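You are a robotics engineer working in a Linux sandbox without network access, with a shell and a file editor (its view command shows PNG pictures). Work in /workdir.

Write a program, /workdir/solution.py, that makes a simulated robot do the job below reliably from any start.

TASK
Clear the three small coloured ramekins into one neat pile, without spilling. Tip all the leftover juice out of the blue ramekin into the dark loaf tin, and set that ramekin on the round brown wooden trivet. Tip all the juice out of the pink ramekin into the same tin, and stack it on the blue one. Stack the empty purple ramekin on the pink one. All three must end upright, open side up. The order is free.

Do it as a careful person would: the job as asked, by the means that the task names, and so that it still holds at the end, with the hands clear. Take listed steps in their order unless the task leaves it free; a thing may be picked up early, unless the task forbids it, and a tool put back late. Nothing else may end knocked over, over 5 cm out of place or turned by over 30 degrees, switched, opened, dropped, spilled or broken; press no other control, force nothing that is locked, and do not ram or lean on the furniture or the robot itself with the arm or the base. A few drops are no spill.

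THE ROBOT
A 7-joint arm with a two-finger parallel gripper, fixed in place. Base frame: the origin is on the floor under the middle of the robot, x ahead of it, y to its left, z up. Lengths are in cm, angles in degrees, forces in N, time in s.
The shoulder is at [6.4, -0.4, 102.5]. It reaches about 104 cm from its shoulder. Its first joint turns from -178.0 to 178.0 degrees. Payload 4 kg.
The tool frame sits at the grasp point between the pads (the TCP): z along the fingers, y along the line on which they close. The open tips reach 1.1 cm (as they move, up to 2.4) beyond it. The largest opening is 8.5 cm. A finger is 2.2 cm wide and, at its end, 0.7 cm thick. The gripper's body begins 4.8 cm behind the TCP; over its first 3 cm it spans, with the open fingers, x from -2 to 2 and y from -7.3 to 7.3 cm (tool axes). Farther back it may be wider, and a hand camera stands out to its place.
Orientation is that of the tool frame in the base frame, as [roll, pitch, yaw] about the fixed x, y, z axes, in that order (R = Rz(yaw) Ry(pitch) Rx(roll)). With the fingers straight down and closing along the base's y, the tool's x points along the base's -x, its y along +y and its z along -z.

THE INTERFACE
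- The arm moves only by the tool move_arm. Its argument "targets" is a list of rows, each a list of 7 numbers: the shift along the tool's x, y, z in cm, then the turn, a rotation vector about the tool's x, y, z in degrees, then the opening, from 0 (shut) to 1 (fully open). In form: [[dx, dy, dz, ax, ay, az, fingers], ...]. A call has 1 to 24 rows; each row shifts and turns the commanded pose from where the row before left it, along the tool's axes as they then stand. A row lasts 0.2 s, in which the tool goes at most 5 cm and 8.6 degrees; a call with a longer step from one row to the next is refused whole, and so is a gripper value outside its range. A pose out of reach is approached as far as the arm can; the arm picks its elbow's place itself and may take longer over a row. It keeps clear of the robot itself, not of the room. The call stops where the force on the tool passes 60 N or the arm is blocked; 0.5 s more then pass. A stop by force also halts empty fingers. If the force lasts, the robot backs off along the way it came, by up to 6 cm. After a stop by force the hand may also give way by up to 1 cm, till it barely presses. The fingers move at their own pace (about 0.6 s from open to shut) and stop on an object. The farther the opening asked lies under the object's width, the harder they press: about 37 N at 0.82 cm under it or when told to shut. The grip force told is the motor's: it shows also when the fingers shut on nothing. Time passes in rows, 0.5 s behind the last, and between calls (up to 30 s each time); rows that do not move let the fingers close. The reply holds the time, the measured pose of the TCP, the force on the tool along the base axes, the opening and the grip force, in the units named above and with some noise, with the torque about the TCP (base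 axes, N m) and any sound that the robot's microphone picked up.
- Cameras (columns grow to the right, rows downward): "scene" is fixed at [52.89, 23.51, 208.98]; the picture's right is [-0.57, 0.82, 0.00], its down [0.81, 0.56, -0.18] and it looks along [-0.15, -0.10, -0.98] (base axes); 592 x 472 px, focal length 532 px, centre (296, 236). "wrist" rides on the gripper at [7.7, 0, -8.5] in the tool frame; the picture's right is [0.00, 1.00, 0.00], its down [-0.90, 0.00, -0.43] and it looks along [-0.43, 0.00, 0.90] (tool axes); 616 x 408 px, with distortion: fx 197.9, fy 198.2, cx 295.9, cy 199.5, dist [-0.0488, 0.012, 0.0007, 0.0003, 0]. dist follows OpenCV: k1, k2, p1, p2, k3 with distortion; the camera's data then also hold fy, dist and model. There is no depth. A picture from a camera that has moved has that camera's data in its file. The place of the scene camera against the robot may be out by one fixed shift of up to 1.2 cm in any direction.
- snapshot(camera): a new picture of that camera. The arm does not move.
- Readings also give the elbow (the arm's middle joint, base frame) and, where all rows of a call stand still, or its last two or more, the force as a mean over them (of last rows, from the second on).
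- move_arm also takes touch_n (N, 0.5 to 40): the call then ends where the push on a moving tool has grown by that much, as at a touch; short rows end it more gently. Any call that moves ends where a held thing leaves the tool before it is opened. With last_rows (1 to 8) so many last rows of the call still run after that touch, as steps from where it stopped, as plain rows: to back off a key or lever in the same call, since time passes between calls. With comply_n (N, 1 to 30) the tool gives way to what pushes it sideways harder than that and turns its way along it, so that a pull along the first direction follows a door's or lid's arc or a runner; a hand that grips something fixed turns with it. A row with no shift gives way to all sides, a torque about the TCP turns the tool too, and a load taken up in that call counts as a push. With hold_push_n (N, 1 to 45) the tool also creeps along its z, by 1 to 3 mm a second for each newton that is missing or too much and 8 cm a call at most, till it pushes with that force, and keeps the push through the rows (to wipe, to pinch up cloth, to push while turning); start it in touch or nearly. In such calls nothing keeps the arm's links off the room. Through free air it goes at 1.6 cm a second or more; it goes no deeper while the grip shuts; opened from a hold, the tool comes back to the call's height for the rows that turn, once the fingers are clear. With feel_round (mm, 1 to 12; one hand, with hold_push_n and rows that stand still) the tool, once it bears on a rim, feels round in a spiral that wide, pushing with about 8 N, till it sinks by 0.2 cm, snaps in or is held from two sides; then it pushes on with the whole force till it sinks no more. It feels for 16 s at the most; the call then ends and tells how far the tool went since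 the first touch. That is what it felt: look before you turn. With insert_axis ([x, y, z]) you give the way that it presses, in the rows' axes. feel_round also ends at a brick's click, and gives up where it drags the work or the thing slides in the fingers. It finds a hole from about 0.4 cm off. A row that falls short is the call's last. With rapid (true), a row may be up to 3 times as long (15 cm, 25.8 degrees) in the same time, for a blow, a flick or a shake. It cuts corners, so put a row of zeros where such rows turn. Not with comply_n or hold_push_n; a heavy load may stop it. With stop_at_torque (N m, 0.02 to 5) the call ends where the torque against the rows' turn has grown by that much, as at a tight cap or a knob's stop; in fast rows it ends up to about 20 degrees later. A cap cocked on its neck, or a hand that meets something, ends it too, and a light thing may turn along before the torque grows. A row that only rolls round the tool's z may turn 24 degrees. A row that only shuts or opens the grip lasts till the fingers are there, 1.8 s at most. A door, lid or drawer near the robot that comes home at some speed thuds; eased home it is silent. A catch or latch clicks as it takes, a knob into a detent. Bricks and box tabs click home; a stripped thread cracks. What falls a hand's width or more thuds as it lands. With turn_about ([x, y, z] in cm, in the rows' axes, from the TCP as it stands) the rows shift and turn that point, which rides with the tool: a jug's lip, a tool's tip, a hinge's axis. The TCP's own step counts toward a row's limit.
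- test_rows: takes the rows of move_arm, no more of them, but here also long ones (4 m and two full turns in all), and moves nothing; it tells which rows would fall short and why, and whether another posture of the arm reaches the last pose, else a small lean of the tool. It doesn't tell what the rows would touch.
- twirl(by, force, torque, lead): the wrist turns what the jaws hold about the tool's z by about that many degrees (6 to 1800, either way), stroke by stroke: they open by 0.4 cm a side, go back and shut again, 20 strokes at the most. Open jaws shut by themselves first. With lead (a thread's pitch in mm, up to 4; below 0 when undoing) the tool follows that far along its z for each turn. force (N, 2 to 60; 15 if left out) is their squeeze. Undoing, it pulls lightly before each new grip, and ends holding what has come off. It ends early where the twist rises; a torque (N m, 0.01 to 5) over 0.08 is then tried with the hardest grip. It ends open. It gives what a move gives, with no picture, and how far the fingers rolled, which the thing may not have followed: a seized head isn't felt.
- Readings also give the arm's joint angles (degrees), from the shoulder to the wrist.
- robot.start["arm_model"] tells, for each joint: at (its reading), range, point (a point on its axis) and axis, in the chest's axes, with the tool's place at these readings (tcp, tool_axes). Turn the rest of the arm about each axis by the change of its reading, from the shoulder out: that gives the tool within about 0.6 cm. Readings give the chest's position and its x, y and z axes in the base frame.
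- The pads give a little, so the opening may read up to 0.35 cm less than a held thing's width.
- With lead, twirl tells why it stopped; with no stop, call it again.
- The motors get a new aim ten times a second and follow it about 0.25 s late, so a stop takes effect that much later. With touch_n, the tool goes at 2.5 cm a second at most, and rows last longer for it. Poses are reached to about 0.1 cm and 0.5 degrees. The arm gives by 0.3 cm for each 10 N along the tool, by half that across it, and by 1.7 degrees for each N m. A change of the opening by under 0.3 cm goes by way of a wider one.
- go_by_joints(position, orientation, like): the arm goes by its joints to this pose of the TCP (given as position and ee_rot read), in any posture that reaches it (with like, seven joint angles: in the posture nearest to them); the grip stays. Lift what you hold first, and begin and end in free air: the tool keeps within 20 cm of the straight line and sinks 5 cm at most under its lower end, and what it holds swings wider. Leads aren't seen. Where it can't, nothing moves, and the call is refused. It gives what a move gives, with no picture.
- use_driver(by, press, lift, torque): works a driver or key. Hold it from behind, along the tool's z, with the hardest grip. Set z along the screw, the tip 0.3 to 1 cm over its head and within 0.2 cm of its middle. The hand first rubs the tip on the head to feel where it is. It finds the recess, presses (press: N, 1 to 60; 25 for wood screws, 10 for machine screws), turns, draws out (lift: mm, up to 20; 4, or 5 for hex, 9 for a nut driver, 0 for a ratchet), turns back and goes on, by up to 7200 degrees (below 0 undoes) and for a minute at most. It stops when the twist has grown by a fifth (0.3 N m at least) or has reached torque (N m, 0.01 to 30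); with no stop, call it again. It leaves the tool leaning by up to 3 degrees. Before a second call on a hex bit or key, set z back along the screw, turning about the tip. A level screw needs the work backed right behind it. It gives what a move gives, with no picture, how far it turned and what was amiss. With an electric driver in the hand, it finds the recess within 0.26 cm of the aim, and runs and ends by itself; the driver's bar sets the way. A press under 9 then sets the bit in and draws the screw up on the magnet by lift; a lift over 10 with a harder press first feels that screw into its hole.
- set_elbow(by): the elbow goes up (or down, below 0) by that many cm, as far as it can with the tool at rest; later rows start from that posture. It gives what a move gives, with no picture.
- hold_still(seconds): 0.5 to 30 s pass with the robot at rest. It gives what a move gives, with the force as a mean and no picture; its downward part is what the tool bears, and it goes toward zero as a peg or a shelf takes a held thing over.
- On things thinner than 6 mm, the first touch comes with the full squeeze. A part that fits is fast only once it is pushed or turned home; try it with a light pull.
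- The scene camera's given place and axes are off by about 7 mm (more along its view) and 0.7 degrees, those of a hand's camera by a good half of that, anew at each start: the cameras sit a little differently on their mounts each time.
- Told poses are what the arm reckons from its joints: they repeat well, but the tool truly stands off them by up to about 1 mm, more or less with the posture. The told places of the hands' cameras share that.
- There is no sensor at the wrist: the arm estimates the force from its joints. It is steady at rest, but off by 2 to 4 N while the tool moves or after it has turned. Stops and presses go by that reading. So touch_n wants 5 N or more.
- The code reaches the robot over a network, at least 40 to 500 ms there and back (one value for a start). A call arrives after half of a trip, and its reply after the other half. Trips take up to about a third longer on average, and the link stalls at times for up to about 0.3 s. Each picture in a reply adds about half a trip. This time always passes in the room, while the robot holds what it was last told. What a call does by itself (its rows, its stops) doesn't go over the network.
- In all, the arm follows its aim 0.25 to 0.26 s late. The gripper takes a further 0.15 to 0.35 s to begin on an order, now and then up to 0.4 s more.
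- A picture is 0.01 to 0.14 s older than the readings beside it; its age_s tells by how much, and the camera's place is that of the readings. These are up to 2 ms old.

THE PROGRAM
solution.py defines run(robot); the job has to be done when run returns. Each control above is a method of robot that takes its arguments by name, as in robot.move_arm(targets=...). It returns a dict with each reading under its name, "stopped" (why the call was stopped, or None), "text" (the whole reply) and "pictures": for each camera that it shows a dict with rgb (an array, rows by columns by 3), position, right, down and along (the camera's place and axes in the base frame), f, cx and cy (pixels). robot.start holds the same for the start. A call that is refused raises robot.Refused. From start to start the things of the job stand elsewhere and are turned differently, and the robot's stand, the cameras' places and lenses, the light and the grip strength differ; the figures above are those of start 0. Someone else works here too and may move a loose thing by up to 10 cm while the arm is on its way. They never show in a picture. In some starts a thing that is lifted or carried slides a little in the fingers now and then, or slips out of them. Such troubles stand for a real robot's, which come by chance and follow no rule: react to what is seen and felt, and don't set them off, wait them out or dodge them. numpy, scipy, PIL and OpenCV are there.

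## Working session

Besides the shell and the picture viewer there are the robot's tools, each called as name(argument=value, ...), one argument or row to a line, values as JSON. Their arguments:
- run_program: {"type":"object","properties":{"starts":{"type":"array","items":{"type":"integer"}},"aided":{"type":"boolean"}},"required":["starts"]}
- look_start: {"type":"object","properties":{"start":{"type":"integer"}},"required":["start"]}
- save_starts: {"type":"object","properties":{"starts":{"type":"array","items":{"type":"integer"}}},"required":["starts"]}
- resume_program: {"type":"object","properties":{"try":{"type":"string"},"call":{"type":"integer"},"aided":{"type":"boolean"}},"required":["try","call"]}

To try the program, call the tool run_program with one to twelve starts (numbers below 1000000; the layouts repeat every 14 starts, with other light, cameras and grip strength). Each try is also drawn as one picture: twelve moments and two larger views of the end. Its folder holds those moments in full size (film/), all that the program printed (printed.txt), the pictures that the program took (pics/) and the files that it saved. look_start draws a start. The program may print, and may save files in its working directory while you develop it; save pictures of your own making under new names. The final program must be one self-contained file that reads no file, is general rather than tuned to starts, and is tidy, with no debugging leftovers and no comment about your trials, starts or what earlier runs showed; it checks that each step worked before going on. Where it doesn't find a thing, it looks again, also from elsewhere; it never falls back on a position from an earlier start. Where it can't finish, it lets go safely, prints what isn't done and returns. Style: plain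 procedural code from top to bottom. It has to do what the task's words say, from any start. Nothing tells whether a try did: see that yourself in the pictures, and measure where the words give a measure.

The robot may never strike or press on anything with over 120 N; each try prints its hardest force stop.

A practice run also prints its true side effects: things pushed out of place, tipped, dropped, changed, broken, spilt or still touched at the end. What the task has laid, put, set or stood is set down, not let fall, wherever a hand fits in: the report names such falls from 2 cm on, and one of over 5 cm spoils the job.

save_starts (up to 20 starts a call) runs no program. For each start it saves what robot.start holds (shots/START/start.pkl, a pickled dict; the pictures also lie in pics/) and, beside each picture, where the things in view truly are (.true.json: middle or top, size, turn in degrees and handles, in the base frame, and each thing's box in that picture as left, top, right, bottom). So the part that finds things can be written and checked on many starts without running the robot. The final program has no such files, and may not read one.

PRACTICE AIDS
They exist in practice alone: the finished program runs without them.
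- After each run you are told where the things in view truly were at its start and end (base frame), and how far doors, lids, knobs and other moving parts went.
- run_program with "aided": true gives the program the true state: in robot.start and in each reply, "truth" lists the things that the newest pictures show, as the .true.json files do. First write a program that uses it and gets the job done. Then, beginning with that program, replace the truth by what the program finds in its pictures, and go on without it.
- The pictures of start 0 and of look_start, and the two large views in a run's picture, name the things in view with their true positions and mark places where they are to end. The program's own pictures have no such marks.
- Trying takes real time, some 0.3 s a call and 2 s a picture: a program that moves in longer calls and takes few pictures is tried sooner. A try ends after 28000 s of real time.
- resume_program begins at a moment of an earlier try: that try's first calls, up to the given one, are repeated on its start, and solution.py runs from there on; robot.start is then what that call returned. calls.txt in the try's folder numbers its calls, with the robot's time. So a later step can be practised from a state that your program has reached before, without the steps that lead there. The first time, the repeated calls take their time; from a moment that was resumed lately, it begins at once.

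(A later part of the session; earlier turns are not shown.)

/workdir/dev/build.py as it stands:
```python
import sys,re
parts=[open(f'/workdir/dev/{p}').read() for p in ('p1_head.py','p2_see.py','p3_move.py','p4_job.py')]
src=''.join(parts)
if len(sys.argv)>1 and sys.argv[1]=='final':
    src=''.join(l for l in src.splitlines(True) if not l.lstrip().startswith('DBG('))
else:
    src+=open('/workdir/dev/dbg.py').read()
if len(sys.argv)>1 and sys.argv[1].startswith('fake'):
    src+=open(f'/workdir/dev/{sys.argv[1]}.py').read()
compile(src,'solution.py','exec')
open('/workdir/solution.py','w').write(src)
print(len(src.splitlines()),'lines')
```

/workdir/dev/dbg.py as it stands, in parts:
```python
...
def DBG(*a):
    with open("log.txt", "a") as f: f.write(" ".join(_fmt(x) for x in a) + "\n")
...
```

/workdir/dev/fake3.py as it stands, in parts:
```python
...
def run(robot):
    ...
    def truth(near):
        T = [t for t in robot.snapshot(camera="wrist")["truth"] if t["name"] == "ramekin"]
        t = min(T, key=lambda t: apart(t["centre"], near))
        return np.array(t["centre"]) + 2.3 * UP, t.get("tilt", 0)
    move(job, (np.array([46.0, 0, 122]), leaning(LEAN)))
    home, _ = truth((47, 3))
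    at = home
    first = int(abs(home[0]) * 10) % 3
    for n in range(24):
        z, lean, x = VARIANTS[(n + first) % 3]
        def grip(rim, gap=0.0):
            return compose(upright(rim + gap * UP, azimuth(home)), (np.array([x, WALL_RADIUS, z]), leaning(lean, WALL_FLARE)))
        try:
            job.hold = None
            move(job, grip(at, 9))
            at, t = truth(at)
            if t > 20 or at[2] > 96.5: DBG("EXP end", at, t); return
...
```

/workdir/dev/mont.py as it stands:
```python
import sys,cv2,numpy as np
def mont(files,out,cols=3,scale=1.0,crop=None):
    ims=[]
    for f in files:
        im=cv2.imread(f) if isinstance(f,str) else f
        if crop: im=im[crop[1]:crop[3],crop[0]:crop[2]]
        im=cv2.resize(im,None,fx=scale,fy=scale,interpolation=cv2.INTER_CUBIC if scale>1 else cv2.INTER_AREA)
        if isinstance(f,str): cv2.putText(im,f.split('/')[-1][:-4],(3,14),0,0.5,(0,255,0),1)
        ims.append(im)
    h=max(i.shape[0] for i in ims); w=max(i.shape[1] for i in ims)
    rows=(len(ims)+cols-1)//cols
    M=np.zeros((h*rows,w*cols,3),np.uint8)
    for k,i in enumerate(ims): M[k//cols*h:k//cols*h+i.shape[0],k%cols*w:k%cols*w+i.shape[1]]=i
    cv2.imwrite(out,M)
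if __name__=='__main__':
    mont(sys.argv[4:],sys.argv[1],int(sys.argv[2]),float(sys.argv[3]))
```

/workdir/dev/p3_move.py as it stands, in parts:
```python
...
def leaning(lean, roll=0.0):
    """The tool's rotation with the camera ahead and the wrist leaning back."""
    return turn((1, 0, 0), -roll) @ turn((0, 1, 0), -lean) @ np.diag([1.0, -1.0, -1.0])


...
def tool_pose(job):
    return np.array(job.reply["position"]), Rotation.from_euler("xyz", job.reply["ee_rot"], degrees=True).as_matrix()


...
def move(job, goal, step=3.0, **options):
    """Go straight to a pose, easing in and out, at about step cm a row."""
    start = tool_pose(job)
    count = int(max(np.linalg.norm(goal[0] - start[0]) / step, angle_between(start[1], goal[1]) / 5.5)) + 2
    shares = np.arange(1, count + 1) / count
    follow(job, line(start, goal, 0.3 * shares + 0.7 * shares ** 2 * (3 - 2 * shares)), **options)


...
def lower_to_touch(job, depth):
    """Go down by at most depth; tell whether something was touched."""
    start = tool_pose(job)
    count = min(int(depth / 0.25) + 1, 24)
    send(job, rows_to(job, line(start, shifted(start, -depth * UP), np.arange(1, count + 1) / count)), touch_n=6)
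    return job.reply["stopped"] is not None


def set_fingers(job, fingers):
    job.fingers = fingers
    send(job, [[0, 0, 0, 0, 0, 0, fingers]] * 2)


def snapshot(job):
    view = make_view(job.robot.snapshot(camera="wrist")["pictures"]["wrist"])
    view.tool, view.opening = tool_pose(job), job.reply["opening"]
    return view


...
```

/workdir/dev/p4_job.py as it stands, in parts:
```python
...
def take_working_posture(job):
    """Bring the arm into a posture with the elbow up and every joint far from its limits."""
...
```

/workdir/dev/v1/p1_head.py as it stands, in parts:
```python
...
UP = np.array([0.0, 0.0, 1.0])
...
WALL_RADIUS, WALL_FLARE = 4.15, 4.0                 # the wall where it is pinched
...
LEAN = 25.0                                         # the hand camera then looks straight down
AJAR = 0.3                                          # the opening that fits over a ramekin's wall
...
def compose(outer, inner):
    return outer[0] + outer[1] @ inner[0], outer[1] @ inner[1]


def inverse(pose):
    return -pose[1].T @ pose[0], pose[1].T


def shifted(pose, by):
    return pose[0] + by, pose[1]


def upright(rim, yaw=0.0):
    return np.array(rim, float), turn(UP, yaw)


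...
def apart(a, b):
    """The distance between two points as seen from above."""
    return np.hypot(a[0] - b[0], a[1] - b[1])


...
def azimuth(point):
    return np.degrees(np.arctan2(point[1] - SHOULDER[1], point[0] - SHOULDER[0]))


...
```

run_program(
  starts=[122,47,65],
  aided=true,
)

```text
start 122: the program ran to its end; ended at 451 s after 307 calls; force stops 0; side effects: spilled 5 ml or g; something was spilt; picture: runs/013_start122/film.png
truly, at the start (base frame, cm): ramekin middle [59.4, 4.7, 93.3], turned 31.0 degrees; loaf tin middle [47.9, 31.5, 94.5], turned 3.0 degrees; wood slice trivet top [58.0, -32.0, 92.8], turned -90.0 degrees; ramekin middle [43.1, 2.0, 93.3], turned 46.0 degrees; ramekin middle [57.4, -10.8, 93.3], turned 131.0 degrees; lid middle [75.3, -13.5, 114.1], turned -152.0 degrees; cream carton middle [75.3, -13.5, 102.6], turned -152.0 degrees
truly, at the end (base frame, cm): ramekin middle [59.4, 4.7, 93.3], turned 31.0 degrees; loaf tin middle [47.9, 31.5, 94.5], turned 3.0 degrees; wood slice trivet top [58.0, -32.0, 92.8], turned -90.0 degrees; ramekin middle [43.0, 2.2, 93.3], turned 69.0 degrees; ramekin middle [57.4, -10.8, 93.3], turned 131.0 degrees; small milk bottle middle [79.3, 12.3, 100.0], turned 178.0 degrees; orange bottle cap middle [79.3, 12.3, 108.5], turned 178.0 degrees; cream carton middle [75.3, -13.5, 102.6], turned -152.0 degrees; lid middle [75.3, -13.5, 114.1], turned -152.0 degrees; wood slice trivet middle [58.0, -32.0, 91.9], turned -90.0 degrees; small milk bottle middle [84.0, 18.4, 100.0], turned -128.0 degrees; orange bottle cap middle [84.0, 18.4, 108.5], turned -128.0 degrees; top right drawer unit drawer middle [62.2, -25.6, 77.9], slid to 0.0 (shut 0.0, open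 47.5)
truly, parts that move: top right drawer unit drawer slides from 0 (shut) to 475 (open) mm: 0 at the start, 0 to 0 on the way, 0 at the end

start 47: the program ran to its end; ended at 498 s after 315 calls; force stops 0; side effects: none; picture: runs/013_start47/film.png
truly, at the start (base frame, cm): ramekin middle [60.4, 7.6, 93.3], turned 60.0 degrees; loaf tin middle [52.5, 30.7, 94.5], turned 39.0 degrees; wood slice trivet top [53.0, -27.0, 92.8], turned -90.0 degrees; ramekin middle [47.1, 3.3, 93.3], turned -107.0 degrees; ramekin middle [55.8, -10.0, 93.3], turned -115.0 degrees; lid middle [70.3, -8.5, 114.1], turned -152.0 degrees; orange bottle cap middle [74.3, 17.3, 108.5], turned 178.0 degrees; cream carton middle [70.3, -8.5, 102.6], turned -152.0 degrees
truly, at the end (base frame, cm): ramekin middle [60.4, 7.6, 93.3], turned 60.0 degrees; loaf tin middle [52.5, 30.7, 94.5], turned 39.0 degrees; wood slice trivet top [53.0, -27.0, 92.8], turned -90.0 degrees; ramekin middle [46.8, 3.4, 93.3], turned -105.0 degrees; ramekin middle [55.8, -10.0, 93.3], turned -115.0 degrees; cream carton middle [70.3, -8.5, 102.6], turned -152.0 degrees; small milk bottle middle [74.3, 17.3, 100.0], turned 178.0 degrees; orange bottle cap middle [74.3, 17.3, 108.5], turned 178.0 degrees; lid middle [70.3, -8.5, 114.1], turned -152.0 degrees; wood slice trivet middle [53.0, -27.0, 91.9], turned -90.0 degrees

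start 65: the program crashed; ended at 244 s after 144 calls; force stops 0; side effects: spilled 8 ml or g; something was spilt; picture: runs/013_start65/film.png
truly, at the start (base frame, cm): ramekin middle [73.2, 0.2, 93.3], turned 93.0 degrees; loaf tin middle [43.8, 25.0, 94.5], turned -153.0 degrees; wood slice trivet top [53.0, -32.0, 92.8], turned -90.0 degrees; ramekin middle [47.4, 6.3, 93.3], turned 90.0 degrees; ramekin middle [40.7, -17.1, 93.3], turned -92.0 degrees; wood slice trivet middle [53.0, -32.0, 91.9], turned -90.0 degrees
truly, at the end (base frame, cm): ramekin middle [73.2, 0.2, 93.3], turned 93.0 degrees; loaf tin middle [47.7, 25.1, 94.5], turned -161.0 degrees; wood slice trivet top [53.0, -32.0, 92.8], turned -90.0 degrees; ramekin middle [47.2, 10.5, 93.3], turned 96.0 degrees; ramekin middle [40.7, -17.1, 93.3], turned -92.0 degrees; small milk bottle middle [74.3, 12.3, 100.0], turned 178.0 degrees; orange bottle cap middle [74.3, 12.3, 108.5], turned 178.0 degrees; small milk bottle middle [79.0, 18.3, 100.0], turned -128.0 degrees; orange bottle cap middle [79.0, 18.3, 108.5], turned -128.0 degrees; cream carton middle [70.3, -13.5, 102.6], turned -152.0 degrees; lid middle [70.3, -13.5, 114.1], turned -152.0 degrees; small milk bottle middle [83.7, 25.3, 94.1], turned -165.0 degrees; orange bottle cap middle [85.8, 17.1, 94.1], turned -165.0 degrees; glass measuring jug middle [70.7, 52.7, 96.8], turned -78.0 degrees
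Traceback (most recent call last):
  File "solution.py", line 954, in run
    move(job, grip(at, 4.6)); move(job, grip(at), step=0.8)
                              ~~~~^^^^^^^^^^^^^^^^^^^^^^^^^
  File "solution.py", line 529, in move
    follow(job, line(start, goal, 0.3 * shares + 0.7 * shares ** 2 * (3 - 2 * shares)), **options)
    ~~~~~~^^^^^^^^^^^^^^^^^^^^^^^^^^^^^^^^^^^^^^^^^^^^^^^^^^^^^^^^^^^^^^^^^^^^^^^^^^^^^^^^^^^^^^^^
  File "solution.py", line 521, in follow
    raise Setback(f"the hand did not get where it was sent ({job.reply['stopped'] or 'out of reach'})")
<run_path>.Setback: the hand did not get where it was sent (out of reach)

During handling of the above exception, another exception occurred:

Traceback (most recent call last):
  File "solution.py", line 969, in run
    set_fingers(job, AJAR); move(job, shifted(tool_pose(job), 6.5 * UP), step=1.5)
                            ~~~~^^^^^^^^^^^^^^^^^^^^^^^^^^^^^^^^^^^^^^^^^^^^^^^^^^
  File "solution.py", line 529, in move
    follow(job, line(start, goal, 0.3 * shares + 0.7 * shares ** 2 * (3 - 2 * shares)), **options)
    ~~~~~~^^^^^^^^^^^^^^^^^^^^^^^^^^^^^^^^^^^^^^^^^^^^^^^^^^^^^^^^^^^^^^^^^^^^^^^^^^^^^^^^^^^^^^^^
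  File "solution.py", line 521, in follow
    raise Setback(f"the hand did not get where it was sent ({job.reply['stopped'] or 'out of reach'})")
<run_path>.Setback: the hand did not get where it was sent (out of reach)
```

```bash
cd /workdir; for d in runs/013*; do echo == $d; grep "^EXP" $d/log.txt | sed 's/  */ /g; s/^EXP //' | sort -s -k2,2 | cut -c1-80; done
```

```text
== runs/013_start122
1 0 held 0.76 0.76 0.76 [ 0.1 -0.1 0.2] 2
4 0 held 0.69 0.69 0.69 [0.2 0. 0.2] 2
7 0 held 0.73 0.69 0.69 [ 0.2 -0.1 0.1] 1
10 0 held 0.73 0.73 0.73 [ 0.2 0.1 -0.1] 1
13 0 OUT lift 9.43 [0.1 4.5 0. ] 0 d out of the fingers
16 0 OUT lift 7.50 [ 0. -0.2 0. ] 0 d out of the fingers
19 0 held 0.76 0.76 0.76 [0.2 0. 0. ] 1
22 0 held 0.73 0.73 0.69 [ 0.2 -0.1 0. ] 3
2 1 held 0.82 0.82 0.82 [0. 0. 0.1] 2
5 1 held 0.82 0.82 0.82 [0. 0.1 0.2] 2
8 1 held 0.79 0.79 0.79 [-0.1 0. 0. ] 1
11 1 held 0.82 0.82 0.82 [-0.2 0.1 0. ] 1
14 1 held 0.79 0.79 0.79 [-0.1 0. 0.1] 1
17 1 held 0.76 0.76 0.76 [-0.1 0.1 0. ] 1
20 1 held 0.79 0.79 0.79 [-0.2 0. 0. ] 1
23 1 held 0.79 0.79 0.79 [-0.1 0. 0.1] 1
0 2 held 0.73 0.73 0.73 [ 0. 0. -0.1] 0
3 2 held 0.69 0.63 0.63 [ 0. 0. -0.2] 1
6 2 held 0.59 0.59 0.59 [0.1 0. 0. ] 1
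9 2 held 0.56 0.56 0.56 [ 0.1 0. -0.5] 1
12 2 held 0.63 0.63 0.63 [0.2 0. 0. ] 1
15 2 held 0.69 0.69 0.69 [0. 0. 0.] 1
18 2 held 0.69 0.69 0.69 [ 0. -0.1 0. ] 1
21 2 held 0.69 0.69 0.69 [0. 0. 0.] 1
== runs/013_start47
0 0 held 0.70 0.70 0.70 [0. 0. 0.] 1
3 0 held 0.70 0.70 0.70 [ 0. -0.1 0. ] 1
6 0 held 0.70 0.70 0.70 [ 0. -0.1 0. ] 1
9 0 held 0.70 0.70 0.70 [ 0.1 -0.2 0. ] 1
12 0 held 0.77 0.70 0.70 [ 0.2 -0.1 0. ] 2
15 0 held 0.70 0.70 0.70 [-0.1 -0.1 0.1] 1
18 0 held 0.70 0.70 0.70 [ 0.2 -0.2 0. ] 3
21 0 held 0.70 0.70 0.70 [ 0. -0.1 0.1] 1
1 1 held 0.80 0.80 0.80 [-0.3 0. -0.1] 1
4 1 held 0.80 0.80 0.80 [-0.2 0. 0.1] 1
7 1 held 0.80 0.80 0.80 [-0.2 0. 0. ] 1
10 1 held 0.77 0.77 0.77 [-0.2 0. 0. ] 1
13 1 held 0.77 0.80 0.80 [-0.1 -0.1 0. ] 1
16 1 held 0.77 0.77 0.77 [-0.1 0. 0.1] 1
19 1 held 0.83 0.83 0.83 [-0.2 0. 0. ] 1
22 1 held 0.80 0.80 0.80 [-0.1 0.1 0. ] 1
2 2 held 0.64 0.64 0.64 [-0.2 -0.1 -0.8] 3
5 2 held 0.64 0.64 0.64 [-0.1 -0.1 0. ] 1
8 2 held 0.64 0.64 0.64 [ 0. -0.1 0. ] 1
11 2 held 0.67 0.67 0.67 [0.1 0. 0. ] 0
14 2 held 0.64 0.64 0.64 [ 0. -0.1 0. ] 1
17 2 held 0.67 0.67 0.67 [ 0. -0.1 -0.8] 1
20 2 held 0.64 0.61 0.61 [-0.1 -0.1 -0.2] 3
23 2 held 0.61 0.61 0.61 [-0.1 -0.1 -0.1] 0
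== runs/013_start65
0 0 held 0.72 0.72 0.72 [ 0.3 -0.1 -0.4] 2
3 0 held 0.75 0.75 0.75 [ 0.2 -0.1 0. ] 2
6 0 held 0.75 0.75 0.75 [0. 0. 0.1] 1
9 0 OUT lift 9.39 [0.3 4.4 0. ] 0 d out of the fingers
1 1 held 0.87 0.87 0.87 [-0.1 0. 0.3] 2
4 1 held 0.87 0.87 0.87 [-0.1 0. 0.2] 2
7 1 held 0.84 0.84 0.84 [-0.1 0. 0.1] 2
10 1 OUT lift 0.62 [-0.3 -0.3 0. ] 0 ow the measured one)
2 2 held 0.72 0.72 0.72 [0.1 0. 0. ] 1
5 2 held 0.75 0.63 0.60 [ 0. 0. -0.4] 1
8 2 held 0.57 0.57 0.57 [0. 0. 0.] 1
```

```bash
cd /workdir && grep -E "^(sent|EXP)" runs/013_start65/log.txt | tail -24 | sed 's/  */ /g' | cut -c1-230; grep -c . runs/013_start65/calls.txt; python3 - <<'E'
import cv2,glob
f=sorted(glob.glob('/workdir/runs/013_start65/film/*')); print([x.split('/')[-1] for x in f][-5:])
import sys; sys.path.insert(0,'/workdir/dev')
from mont import mont
mont(f[-4:],'/workdir/pics/z.png',2,0.8)
E
```

```text
sent 13 {touch_n: 6} t=195.6 p=[46.69, 10.48, 94.89] op=0.57 F=[-1.3, -0.9, -2.5] q=[10, 22, -9, 99, 8, 61, -14] el=142 STOP stopped in row 12: the force on the tool changed by as much as was asked; the commanded pose now lies on 
sent 2 {} t=197.1 p=[46.7, 10.47, 94.89] op=2.61 F=[-0.9, -0.4, -0.8] q=[10, 22, -9, 99, 8, 60, -14] el=142 
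sent 6 {} t=199.0 p=[46.67, 10.47, 101.39] op=2.61 F=[-1.1, -0.3, -0.9] q=[10, 18, -10, 92, 7, 72, -13] el=143 
sent 6 {} t=200.9 p=[46.32, 10.4, 105.1] op=2.61 F=[-2.6, 0.0, -1.8] q=[10, 0, -10, 111, 12, 46, -17] el=145 
sent 3 {} t=202.4 p=[46.12, 10.36, 100.69] op=2.61 F=[-2.3, 0.2, -0.7] q=[11, 3, -10, 118, 15, 37, -22] el=144 
sent 7 {} t=204.5 p=[46.18, 10.42, 96.09] op=2.61 F=[-2.8, 0.0, -1.4] q=[12, 7, -9, 123, 22, 28, -29] el=144 
sent 2 {} t=206.2 p=[46.18, 10.43, 96.13] op=0.72 F=[-2.8, 0.5, -0.9] q=[12, 7, -10, 123, 21, 28, -29] el=144 
sent 8 {} t=208.9 p=[46.12, 10.55, 105.49] op=0.0 F=[-2.9, -0.1, -1.4] q=[11, 0, -11, 111, 13, 46, -19] el=145 STOP stopped in row 8: the held thing left the tool; the commanded pose is now the measured one
sent 2 {} t=210.7 p=[46.12, 10.55, 105.49] op=2.61 F=[-2.8, 0.0, -1.5] q=[11, 0, -11, 111, 13, 46, -19] el=145 
sent 6 {} t=212.6 p=[46.08, 10.57, 112.0] op=2.61 F=[-2.1, 1.0, -2.7] q=[11, -3, -10, 101, 10, 58, -15] el=144 
EXP 9 0 OUT lift 9.39 [0.3 4.4 0. ] 0 d out of the fingers
sent 5 {} t=214.7 p=[46.44, 14.87, 104.02] op=2.61 F=[-2.9, -0.4, -1.3] q=[15, 3, -14, 110, 18, 45, -30] el=145 
sent 3 {} t=216.2 p=[46.54, 14.85, 100.08] op=2.55 F=[-3.1, -0.3, 6.6] q=[15, 6, -14, 116, 22, 38, -34] el=144 
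sent 8 {} t=218.5 p=[46.54, 14.86, 95.11] op=3.48 F=[1.0, -1.1, 9.5] q=[18, 11, -12, 121, 30, 30, -44] el=144 
sent 2 {} t=224.4 p=[46.54, 14.86, 95.06] op=3.48 F=[0.3, -1.3, 7.9] q=[19, 11, -12, 121, 30, 30, -44] el=144 
sent 8 {} t=225.6 p=[46.24, 14.73, 95.62] op=3.36 F=[-2.7, -0.5, 4.3] q=[17, 10, -12, 120, 28, 31, -41] el=144 STOP stopped in row 3: the held thing left the tool; the commanded pose is now the measured one
sent 2 {} t=233.1 p=[46.22, 14.73, 95.89] op=3.24 F=[-2.0, -0.4, 3.3] q=[18, 10, -12, 120, 28, 31, -42] el=144 
sent 6 {} t=235.0 p=[46.24, 14.83, 101.92] op=2.61 F=[-3.0, 1.5, -2.4] q=[16, 5, -14, 113, 20, 42, -32] el=144 
EXP 10 1 OUT lift 0.62 [-0.3 -0.3 0. ] 0 ow the measured one)
sent 6 {} t=237.2 p=[46.58, 14.61, 103.86] op=2.61 F=[-1.6, 0.3, -1.1] q=[12, 19, -14, 86, 8, 77, -19] el=142 
sent 3 {} t=238.9 p=[46.6, 14.62, 99.49] op=2.61 F=[-0.7, -0.8, -1.1] q=[13, 21, -13, 91, 9, 70, -20] el=142 
sent 7 {} t=241.0 p=[46.74, 14.34, 96.46] op=2.49 F=[-5.8, -6.9, 29.5] q=[12, 22, -13, 95, 8, 64, -19] el=142 
sent 2 {} t=242.1 p=[46.75, 14.35, 96.45] op=2.49 F=[-5.4, -6.3, 29.5] q=[11, 22, -13, 95, 8, 64, -19] el=142 
sent 6 {} t=243.9 p=[46.62, 14.77, 101.49] op=2.61 F=[-1.3, -1.2, -2.1] q=[13, 20, -13, 89, 8, 73, -20] el=142 
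144
['07_126s.png', '08_151s.png', '09_178s.png', '10_211s.png', '11_244s.png']
```

View /workdir/pics/z.png

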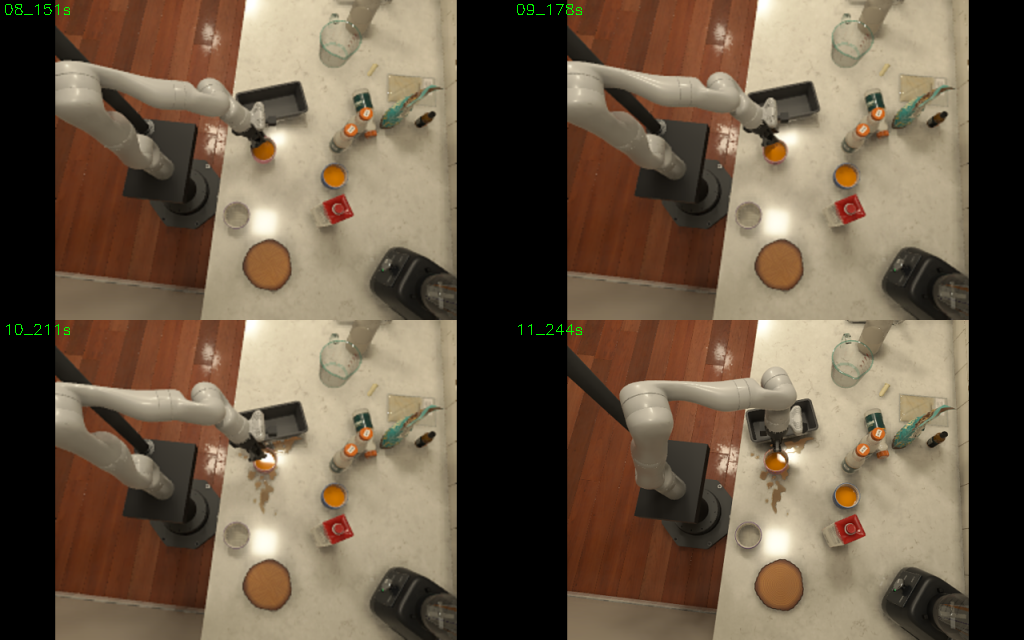

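```bash
cd /workdir/dev && sed -i 's/^VARIANTS = .*/VARIANTS = [(-0.6, 25, -0.45), (-0.9, 25, -0.45)]/; s/% 3/% 2/g; s/range(24)/range(40)/; s/grip(at, 4.6)/grip(at, 4.8)/' fake3.py && python3 build.py fake3
```

```text
972 lines
```

run_program(
  starts=[122,50,115],
  aided=true,
)

```text
start 122: the program ran to its end; ended at 723 s after 507 calls; force stops 0; side effects: spilled 19 ml or g; something was spilt; picture: runs/014_start122/film.png
truly, at the start (base frame, cm): ramekin middle [59.4, 4.7, 93.3], turned 31.0 degrees; loaf tin middle [47.9, 31.5, 94.5], turned 3.0 degrees; wood slice trivet top [58.0, -32.0, 92.8], turned -90.0 degrees; ramekin middle [43.1, 2.0, 93.3], turned 46.0 degrees; ramekin middle [57.4, -10.8, 93.3], turned 131.0 degrees; lid middle [75.3, -13.5, 114.1], turned -152.0 degrees; cream carton middle [75.3, -13.5, 102.6], turned -152.0 degrees
truly, at the end (base frame, cm): ramekin middle [59.4, 4.7, 93.3], turned 31.0 degrees; loaf tin middle [47.9, 31.5, 94.5], turned 3.0 degrees; wood slice trivet top [58.0, -32.0, 92.8], turned -90.0 degrees; ramekin middle [43.1, 2.2, 93.3], turned -4.0 degrees; ramekin middle [57.4, -10.8, 93.3], turned 131.0 degrees; small milk bottle middle [79.3, 12.3, 100.0], turned 178.0 degrees; orange bottle cap middle [79.3, 12.3, 108.5], turned 178.0 degrees; cream carton middle [75.3, -13.5, 102.6], turned -152.0 degrees; lid middle [75.3, -13.5, 114.1], turned -152.0 degrees; wood slice trivet middle [58.0, -32.0, 91.9], turned -90.0 degrees; small milk bottle middle [84.0, 18.4, 100.0], turned -128.0 degrees; orange bottle cap middle [84.0, 18.4, 108.5], turned -128.0 degrees; top right drawer unit drawer middle [62.2, -25.6, 77.9], slid to 0.0 (shut 0.0, open 47.5)
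truly, parts that move: top right drawer unit drawer slides from 0 (shut) to 475 (open) mm: 0 at the start, 0 to 0 on the way, 0 at the end; right base cupboard door turns from 0 (shut) to 108 (open) degrees: 0 at the start, 0 to 0 on the way, 0 at the end

start 50: the program ran to its end; ended at 836 s after 520 calls; force stops 0; side effects: spilled 27 ml or g; something was spilt; picture: runs/014_start50/film.png
truly, at the start (base frame, cm): ramekin middle [54.1, 9.4, 93.3], turned -23.0 degrees; loaf tin middle [50.1, 27.1, 94.5], turned -167.0 degrees; wood slice trivet top [53.0, -27.0, 92.8], turned -90.0 degrees; ramekin middle [42.9, -5.5, 93.3], turned -165.0 degrees; ramekin middle [58.5, -5.2, 93.3], turned 82.0 degrees; lid middle [70.3, -8.5, 114.1], turned -152.0 degrees; cream carton middle [70.3, -8.5, 102.6], turned -152.0 degrees; wood slice trivet middle [53.0, -27.0, 91.9], turned -90.0 degrees
truly, at the end (base frame, cm): ramekin middle [54.1, 9.4, 93.3], turned -23.0 degrees; loaf tin middle [50.1, 27.1, 94.5], turned -167.0 degrees; wood slice trivet top [53.0, -27.0, 92.8], turned -90.0 degrees; ramekin middle [42.9, -5.4, 93.3], turned 145.0 degrees; ramekin middle [58.5, -5.2, 93.3], turned 82.0 degrees; cream carton middle [70.3, -8.5, 102.6], turned -152.0 degrees; wood slice trivet middle [53.0, -27.0, 91.9], turned -90.0 degrees; lid middle [70.3, -8.5, 114.1], turned -152.0 degrees; small milk bottle middle [74.3, 17.3, 100.0], turned 178.0 degrees; orange bottle cap middle [74.3, 17.3, 108.5], turned 178.0 degrees; small milk bottle middle [79.0, 23.3, 100.0], turned -128.0 degrees; orange bottle cap middle [79.0, 23.3, 108.5], turned -128.0 degrees

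start 115: the program ran to its end; ended at 914 s after 515 calls; force stops 0; side effects: spilled 31 ml or g; ramekin was dropped, not set down; something was spilt; picture: runs/014_start115/film.png
truly, at the start (base frame, cm): ramekin middle [66.2, -2.6, 93.3], turned -167.0 degrees; loaf tin middle [43.2, 28.9, 94.5], turned -35.0 degrees; wood slice trivet top [53.0, -37.0, 92.8], turned -90.0 degrees; ramekin middle [42.1, -6.2, 93.3], turned 111.0 degrees; ramekin middle [44.9, -20.0, 93.3], turned -85.0 degrees; lid middle [70.3, -18.5, 114.1], turned -152.0 degrees; wood slice trivet middle [53.0, -37.0, 91.9], turned -90.0 degrees; cream carton middle [70.3, -18.5, 102.6], turned -152.0 degrees
truly, at the end (base frame, cm): ramekin middle [66.2, -2.6, 93.3], turned -167.0 degrees; loaf tin middle [43.2, 28.9, 94.5], turned -35.0 degrees; wood slice trivet top [53.0, -37.0, 92.8], turned -90.0 degrees; ramekin middle [43.5, -1.4, 93.3], turned 78.0 degrees; ramekin middle [44.9, -20.0, 93.3], turned -85.0 degrees; lid middle [70.3, -18.5, 114.1], turned -152.0 degrees; orange bottle cap middle [74.3, 7.3, 108.5], turned 178.0 degrees; cream carton middle [70.3, -18.5, 102.6], turned -152.0 degrees; small milk bottle middle [74.3, 7.3, 100.0], turned 178.0 degrees; orange bottle cap middle [79.0, 13.4, 108.5], turned -128.0 degrees; wood slice trivet middle [53.0, -37.0, 91.9], turned -90.0 degrees; small milk bottle middle [79.0, 13.4, 100.0], turned -128.0 degrees
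truly, parts that move: top right drawer unit drawer slides from 0 (shut) to 475 (open) mm: 0 at the start, 0 to 0 on the way, 0 at the end
```

```bash
cd /workdir; for d in runs/014*; do echo == $d $(grep -c "^EXP" $d/log.txt); grep "^EXP" $d/log.txt | sed 's/  */ /g; s/^EXP //; s/\[ */[ /; s/ *\]/ ]/' | awk '$3!="held" || $10<-0.25 || $12>4 || $4-$6>0.07' | cut -c1-80; done
```

```text
== runs/014_start115 40
11 0 OUT lift 9.40 [ 1. 3.9 0. ] 0 d out of the fingers
20 1 held 0.88 0.80 0.80 [ 0. 0.1 0. ] 4
39 0 OUT lift 9.43 [ 1.4 4.6 0. ] 0 d out of the fingers
== runs/014_start122 40
3 0 OUT lift 9.44 [ 0.7 4.6 0. ] 0 d out of the fingers
5 0 held 0.89 0.82 0.82 [ 0. 0. 0. ] 3
10 1 held 0.89 0.79 0.79 [ 0. 0.1 0. ] 3
14 1 OUT lift 9.37 [ 0.6 3.6 0. ] 0 d out of the fingers
15 0 OUT lift 8.31 [ 0. -0.1 0. ] 0 d out of the fingers
16 1 OUT lift 9.37 [ 0.1 4.9 0. ] 0 d out of the fingers
23 0 held 0.79 0.73 0.73 [ 0.1 0.2 -0.1 ] 5
27 0 held 0.79 0.73 0.73 [ 0. 0.1 0. ] 5
29 0 held 0.76 0.76 0.73 [ 0.1 0.1 -0.1 ] 6
37 0 held 0.82 0.73 0.69 [ 0.4 -0.1 -1. ] 8
== runs/014_start50 40
14 1 held 0.83 0.75 0.75 [ 0. 0. -0.1 ] 4
16 1 held 0.81 0.75 0.75 [ 0. -0.1 -0.8 ] 3
19 0 OUT carry 9.95 [ -2.2 5.7 0. ] 0 d out of the fingers
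25 0 held 0.81 0.75 0.75 [ 0.2 -0.2 -0.8 ] 3
```

```bash
cd /workdir/dev && cat > fake3.py <<'E'

VARIANTS = [(-0.9, 25, -0.45), (-1.1, 0, 0.0)]
def run(robot):
    job = SimpleNamespace(robot=robot, reply=robot.start, fingers=AJAR, postured=False, camera_shift=None, misses=0,
        tin=None, trivet=None, cups={}, free_spots=[], clutter=None, room=None, colour="pink", side=1, hold=None, juice=0.0, piled=0)
    take_working_posture(job)
    def truth(near):
        T = [t for t in robot.snapshot(camera="wrist")["truth"] if t["name"] == "ramekin"]
        t = min(T, key=lambda t: apart(t["centre"], near))
        return np.array(t["centre"]) + 2.3 * UP, t.get("tilt", 0)
    move(job, (np.array([46.0, 0, 122]), leaning(LEAN)))
    home, _ = truth((43, -2))
    at, fresh = home, True
    for n in range(100):
        k = (n // 5) % 2
        z, lean, x = VARIANTS[k]
        def grip(rim, gap=0.0):
            return compose(upright(rim + gap * UP, azimuth(home)), (np.array([x, WALL_RADIUS, z]), leaning(lean, WALL_FLARE)))
        try:
            job.hold = None; stage = "reach"
            if fresh or n % 5 == 0:
                move(job, shifted(tool_pose(job), 5 * UP)); move(job, grip(at, 6))
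                at, t = truth(at)
                if t > 20 or at[2] > 96.5: DBG("EXP end", at, t); return
                move(job, grip(at, 5.0)); move(job, grip(at), step=0.8); fresh = False
            else:
                move(job, grip(at))
            set_fingers(job, 0.0); op = job.reply["opening"]
            job.hold = inverse(grip(np.zeros(3))); stage = "lift"
            move(job, grip(at, 9.4), step=1.5); op2 = job.reply["opening"]; stage = "down"
            if apart(at, home) > 1: move(job, grip(home, 9.4)); at = home
            move(job, grip(at, 2.0), step=2.0); lower_to_touch(job, 2.6)
            sunk = tool_pose(job)[0][2] - grip(at)[0][2]
            DBG("EXP", n, k, "held", op, op2, job.reply["opening"], sunk)
            job.hold = None; set_fingers(job, AJAR); fresh = sunk > 0.4 or op - op2 > 0.05
        except Setback as e:
            job.hold = None
            zz = tool_pose(job)[0][2] - z - 95.6
            try:
                set_fingers(job, AJAR); move(job, shifted(tool_pose(job), 6.5 * UP), step=1.5)
            except Setback: return
            new, t = truth(at)
            DBG("EXP", n, k, "OUT", stage, zz, new - at, t, str(e)[-20:])
            at, fresh = new, True
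E
python3 build.py fake3
```

```text
974 lines
```

run_program(
  starts=[122,50,115],
  aided=true,
)

```text
start 122: the program ran to its end; ended at 1197 s after 725 calls; force stops 0; side effects: spilled 28 ml or g; something was spilt; picture: runs/015_start122/film.png
truly, at the start (base frame, cm): ramekin middle [59.4, 4.7, 93.3], turned 31.0 degrees; loaf tin middle [47.9, 31.5, 94.5], turned 3.0 degrees; wood slice trivet top [58.0, -32.0, 92.8], turned -90.0 degrees; ramekin middle [43.1, 2.0, 93.3], turned 46.0 degrees; ramekin middle [57.4, -10.8, 93.3], turned 131.0 degrees; lid middle [75.3, -13.5, 114.1], turned -152.0 degrees; cream carton middle [75.3, -13.5, 102.6], turned -152.0 degrees
truly, at the end (base frame, cm): ramekin middle [59.4, 4.7, 93.3], turned 31.0 degrees; loaf tin middle [47.9, 31.5, 94.5], turned 3.0 degrees; wood slice trivet top [58.0, -32.0, 92.8], turned -90.0 degrees; ramekin middle [42.9, 2.1, 93.3], turned 24.0 degrees; ramekin middle [57.4, -10.8, 93.3], turned 131.0 degrees; small milk bottle middle [79.3, 12.3, 100.0], turned 178.0 degrees; cream carton middle [75.3, -13.5, 102.6], turned -152.0 degrees; orange bottle cap middle [79.3, 12.3, 108.5], turned 178.0 degrees; top right drawer unit drawer middle [62.2, -25.6, 77.9], slid to 0.0 (shut 0.0, open 47.5); wood slice trivet middle [58.0, -32.0, 91.9], turned -90.0 degrees; lid middle [75.3, -13.5, 114.1], turned -152.0 degrees; small milk bottle middle [84.0, 18.4, 100.0], turned -128.0 degrees
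truly, parts that move: top right drawer unit drawer slides from 0 (shut) to 475 (open) mm: 0 at the start, 0 to 0 on the way, 0 at the end

start 50: the program ran to its end; ended at 1343 s after 745 calls; force stops 0; side effects: spilled 13 ml or g; something was spilt; picture: runs/015_start50/film.png
truly, at the start (base frame, cm): ramekin middle [54.1, 9.4, 93.3], turned -23.0 degrees; loaf tin middle [50.1, 27.1, 94.5], turned -167.0 degrees; wood slice trivet top [53.0, -27.0, 92.8], turned -90.0 degrees; ramekin middle [42.9, -5.5, 93.3], turned -165.0 degrees; ramekin middle [58.5, -5.2, 93.3], turned 82.0 degrees; lid middle [70.3, -8.5, 114.1], turned -152.0 degrees; cream carton middle [70.3, -8.5, 102.6], turned -152.0 degrees; wood slice trivet middle [53.0, -27.0, 91.9], turned -90.0 degrees
truly, at the end (base frame, cm): ramekin middle [54.1, 9.4, 93.3], turned -23.0 degrees; loaf tin middle [50.1, 27.1, 94.5], turned -167.0 degrees; wood slice trivet top [53.0, -27.0, 92.8], turned -90.0 degrees; ramekin middle [42.8, -5.1, 93.3], turned 162.0 degrees; ramekin middle [58.5, -5.2, 93.3], turned 82.0 degrees; wood slice trivet middle [53.0, -27.0, 91.9], turned -90.0 degrees; cream carton middle [70.3, -8.5, 102.6], turned -152.0 degrees; lid middle [70.3, -8.5, 114.1], turned -152.0 degrees; small milk bottle middle [74.3, 17.3, 100.0], turned 178.0 degrees; orange bottle cap middle [74.3, 17.3, 108.5], turned 178.0 degrees; small milk bottle middle [79.0, 23.3, 100.0], turned -128.0 degrees

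start 115: the program ran to its end; ended at 1452 s after 740 calls; force stops 0; side effects: spilled 21 ml or g; something was spilt; picture: runs/015_start115/film.png
truly, at the start (base frame, cm): ramekin middle [66.2, -2.6, 93.3], turned -167.0 degrees; loaf tin middle [43.2, 28.9, 94.5], turned -35.0 degrees; wood slice trivet top [53.0, -37.0, 92.8], turned -90.0 degrees; ramekin middle [42.1, -6.2, 93.3], turned 111.0 degrees; ramekin middle [44.9, -20.0, 93.3], turned -85.0 degrees; lid middle [70.3, -18.5, 114.1], turned -152.0 degrees; wood slice trivet middle [53.0, -37.0, 91.9], turned -90.0 degrees; cream carton middle [70.3, -18.5, 102.6], turned -152.0 degrees
truly, at the end (base frame, cm): ramekin middle [66.2, -2.6, 93.3], turned -167.0 degrees; loaf tin middle [43.2, 28.9, 94.5], turned -35.0 degrees; wood slice trivet top [53.0, -37.0, 92.8], turned -90.0 degrees; ramekin middle [42.2, -5.3, 93.3], turned 64.0 degrees; ramekin middle [44.9, -20.0, 93.3], turned -85.0 degrees; small milk bottle middle [74.3, 7.3, 100.0], turned 178.0 degrees; cream carton middle [70.3, -18.5, 102.6], turned -152.0 degrees; orange bottle cap middle [74.3, 7.3, 108.5], turned 178.0 degrees; top right drawer unit drawer middle [57.2, -30.6, 77.9], slid to 0.0 (shut 0.0, open 47.5); wood slice trivet middle [53.0, -37.0, 91.9], turned -90.0 degrees; lid middle [70.3, -18.5, 114.1], turned -152.0 degrees; small milk bottle middle [79.0, 13.4, 100.0], turned -128.0 degrees; orange bottle cap middle [79.0, 13.4, 108.5], turned -128.0 degrees; orange bottle cap middle [85.8, 12.2, 94.1], turned -165.0 degrees
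truly, parts that move: top right drawer unit drawer slides from 0 (shut) to 475 (open) mm: 0 at the start, 0 to 0 on the way, 0 at the end
```

```bash
cd /workdir; for d in runs/015*; do echo == $d $(grep -c "^EXP" $d/log.txt); grep "^EXP" $d/log.txt | sed 's/  */ /g; s/^EXP //' | awk '$3!="held" || $7>0.4' | sort -s -k2,2 | cut -c1-60; done
```

```text
== runs/015_start115 100
50 0 held 0.84 0.71 0.71 1.75
73 0 held 0.84 0.76 0.71 1.25
80 0 OUT lift 9.38 [1.1 5.5 0. ] 0 d out of the fingers
82 0 OUT lift 9.42 [1.2 4.3 0. ] 0 d out of the fingers
84 0 held 0.84 0.71 0.71 1.58
19 1 held 0.63 0.63 0.67 0.60
26 1 held 0.63 0.63 0.63 0.64
46 1 held 0.63 0.63 0.63 2.27
67 1 held 0.61 0.57 0.61 0.66
69 1 held 0.61 0.61 0.57 0.55
76 1 held 0.61 0.57 0.57 0.45
78 1 held 0.61 0.61 0.61 0.60
88 1 held 0.63 0.61 0.61 1.83
97 1 held 0.57 0.57 0.57 0.56
== runs/015_start122 100
43 0 held 0.82 0.76 0.76 1.39
53 0 OUT lift 8.11 [-0.4 0. 0. ] 0 d out of the fingers
64 0 OUT lift 9.45 [0.4 2.4 0. ] 0 d out of the fingers
84 0 OUT lift 9.47 [0.1 2.6 0. ] 0 d out of the fingers
91 0 OUT lift 9.47 [-1.4 2.9 0. ] 0 d out of the fingers
92 0 held 0.82 0.56 0.56 2.74
5 1 OUT lift 9.50 [-0.3 3. 0. ] 0 d out of the fingers
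68 1 OUT lift 9.49 [-0.1 0.7 0. ] 0 d out of the fingers
77 1 held 0.59 0.56 0.56 0.55
79 1 OUT lift 9.41 [-0.7 3. 0. ] 0 d out of the fingers
== runs/015_start50 100
0 0 OUT lift 7.77 [-0.3 0.5 0. ] 0 d out of the fingers
42 0 OUT lift 9.45 [1.9 4.3 0. ] 0 d out of the fingers
53 0 held 0.83 0.73 0.73 1.18
54 0 OUT lift 9.40 [1.1 4.5 0. ] 0 d out of the fingers
61 0 OUT lift 9.49 [1.3 3. 0. ] 0 d out of the fingers
74 0 held 0.83 0.73 0.68 2.06
82 0 OUT lift 9.41 [1.1 3.5 0. ] 0 d out of the fingers
9 1 held 0.60 0.57 0.57 0.72
18 1 held 0.60 0.57 0.57 0.62
27 1 held 0.65 0.65 0.65 0.68
46 1 held 0.57 0.57 0.57 0.49
55 1 held 0.57 0.57 0.52 1.20
68 1 held 0.57 0.57 0.57 0.62
75 1 held 0.68 0.68 0.68 0.59
```

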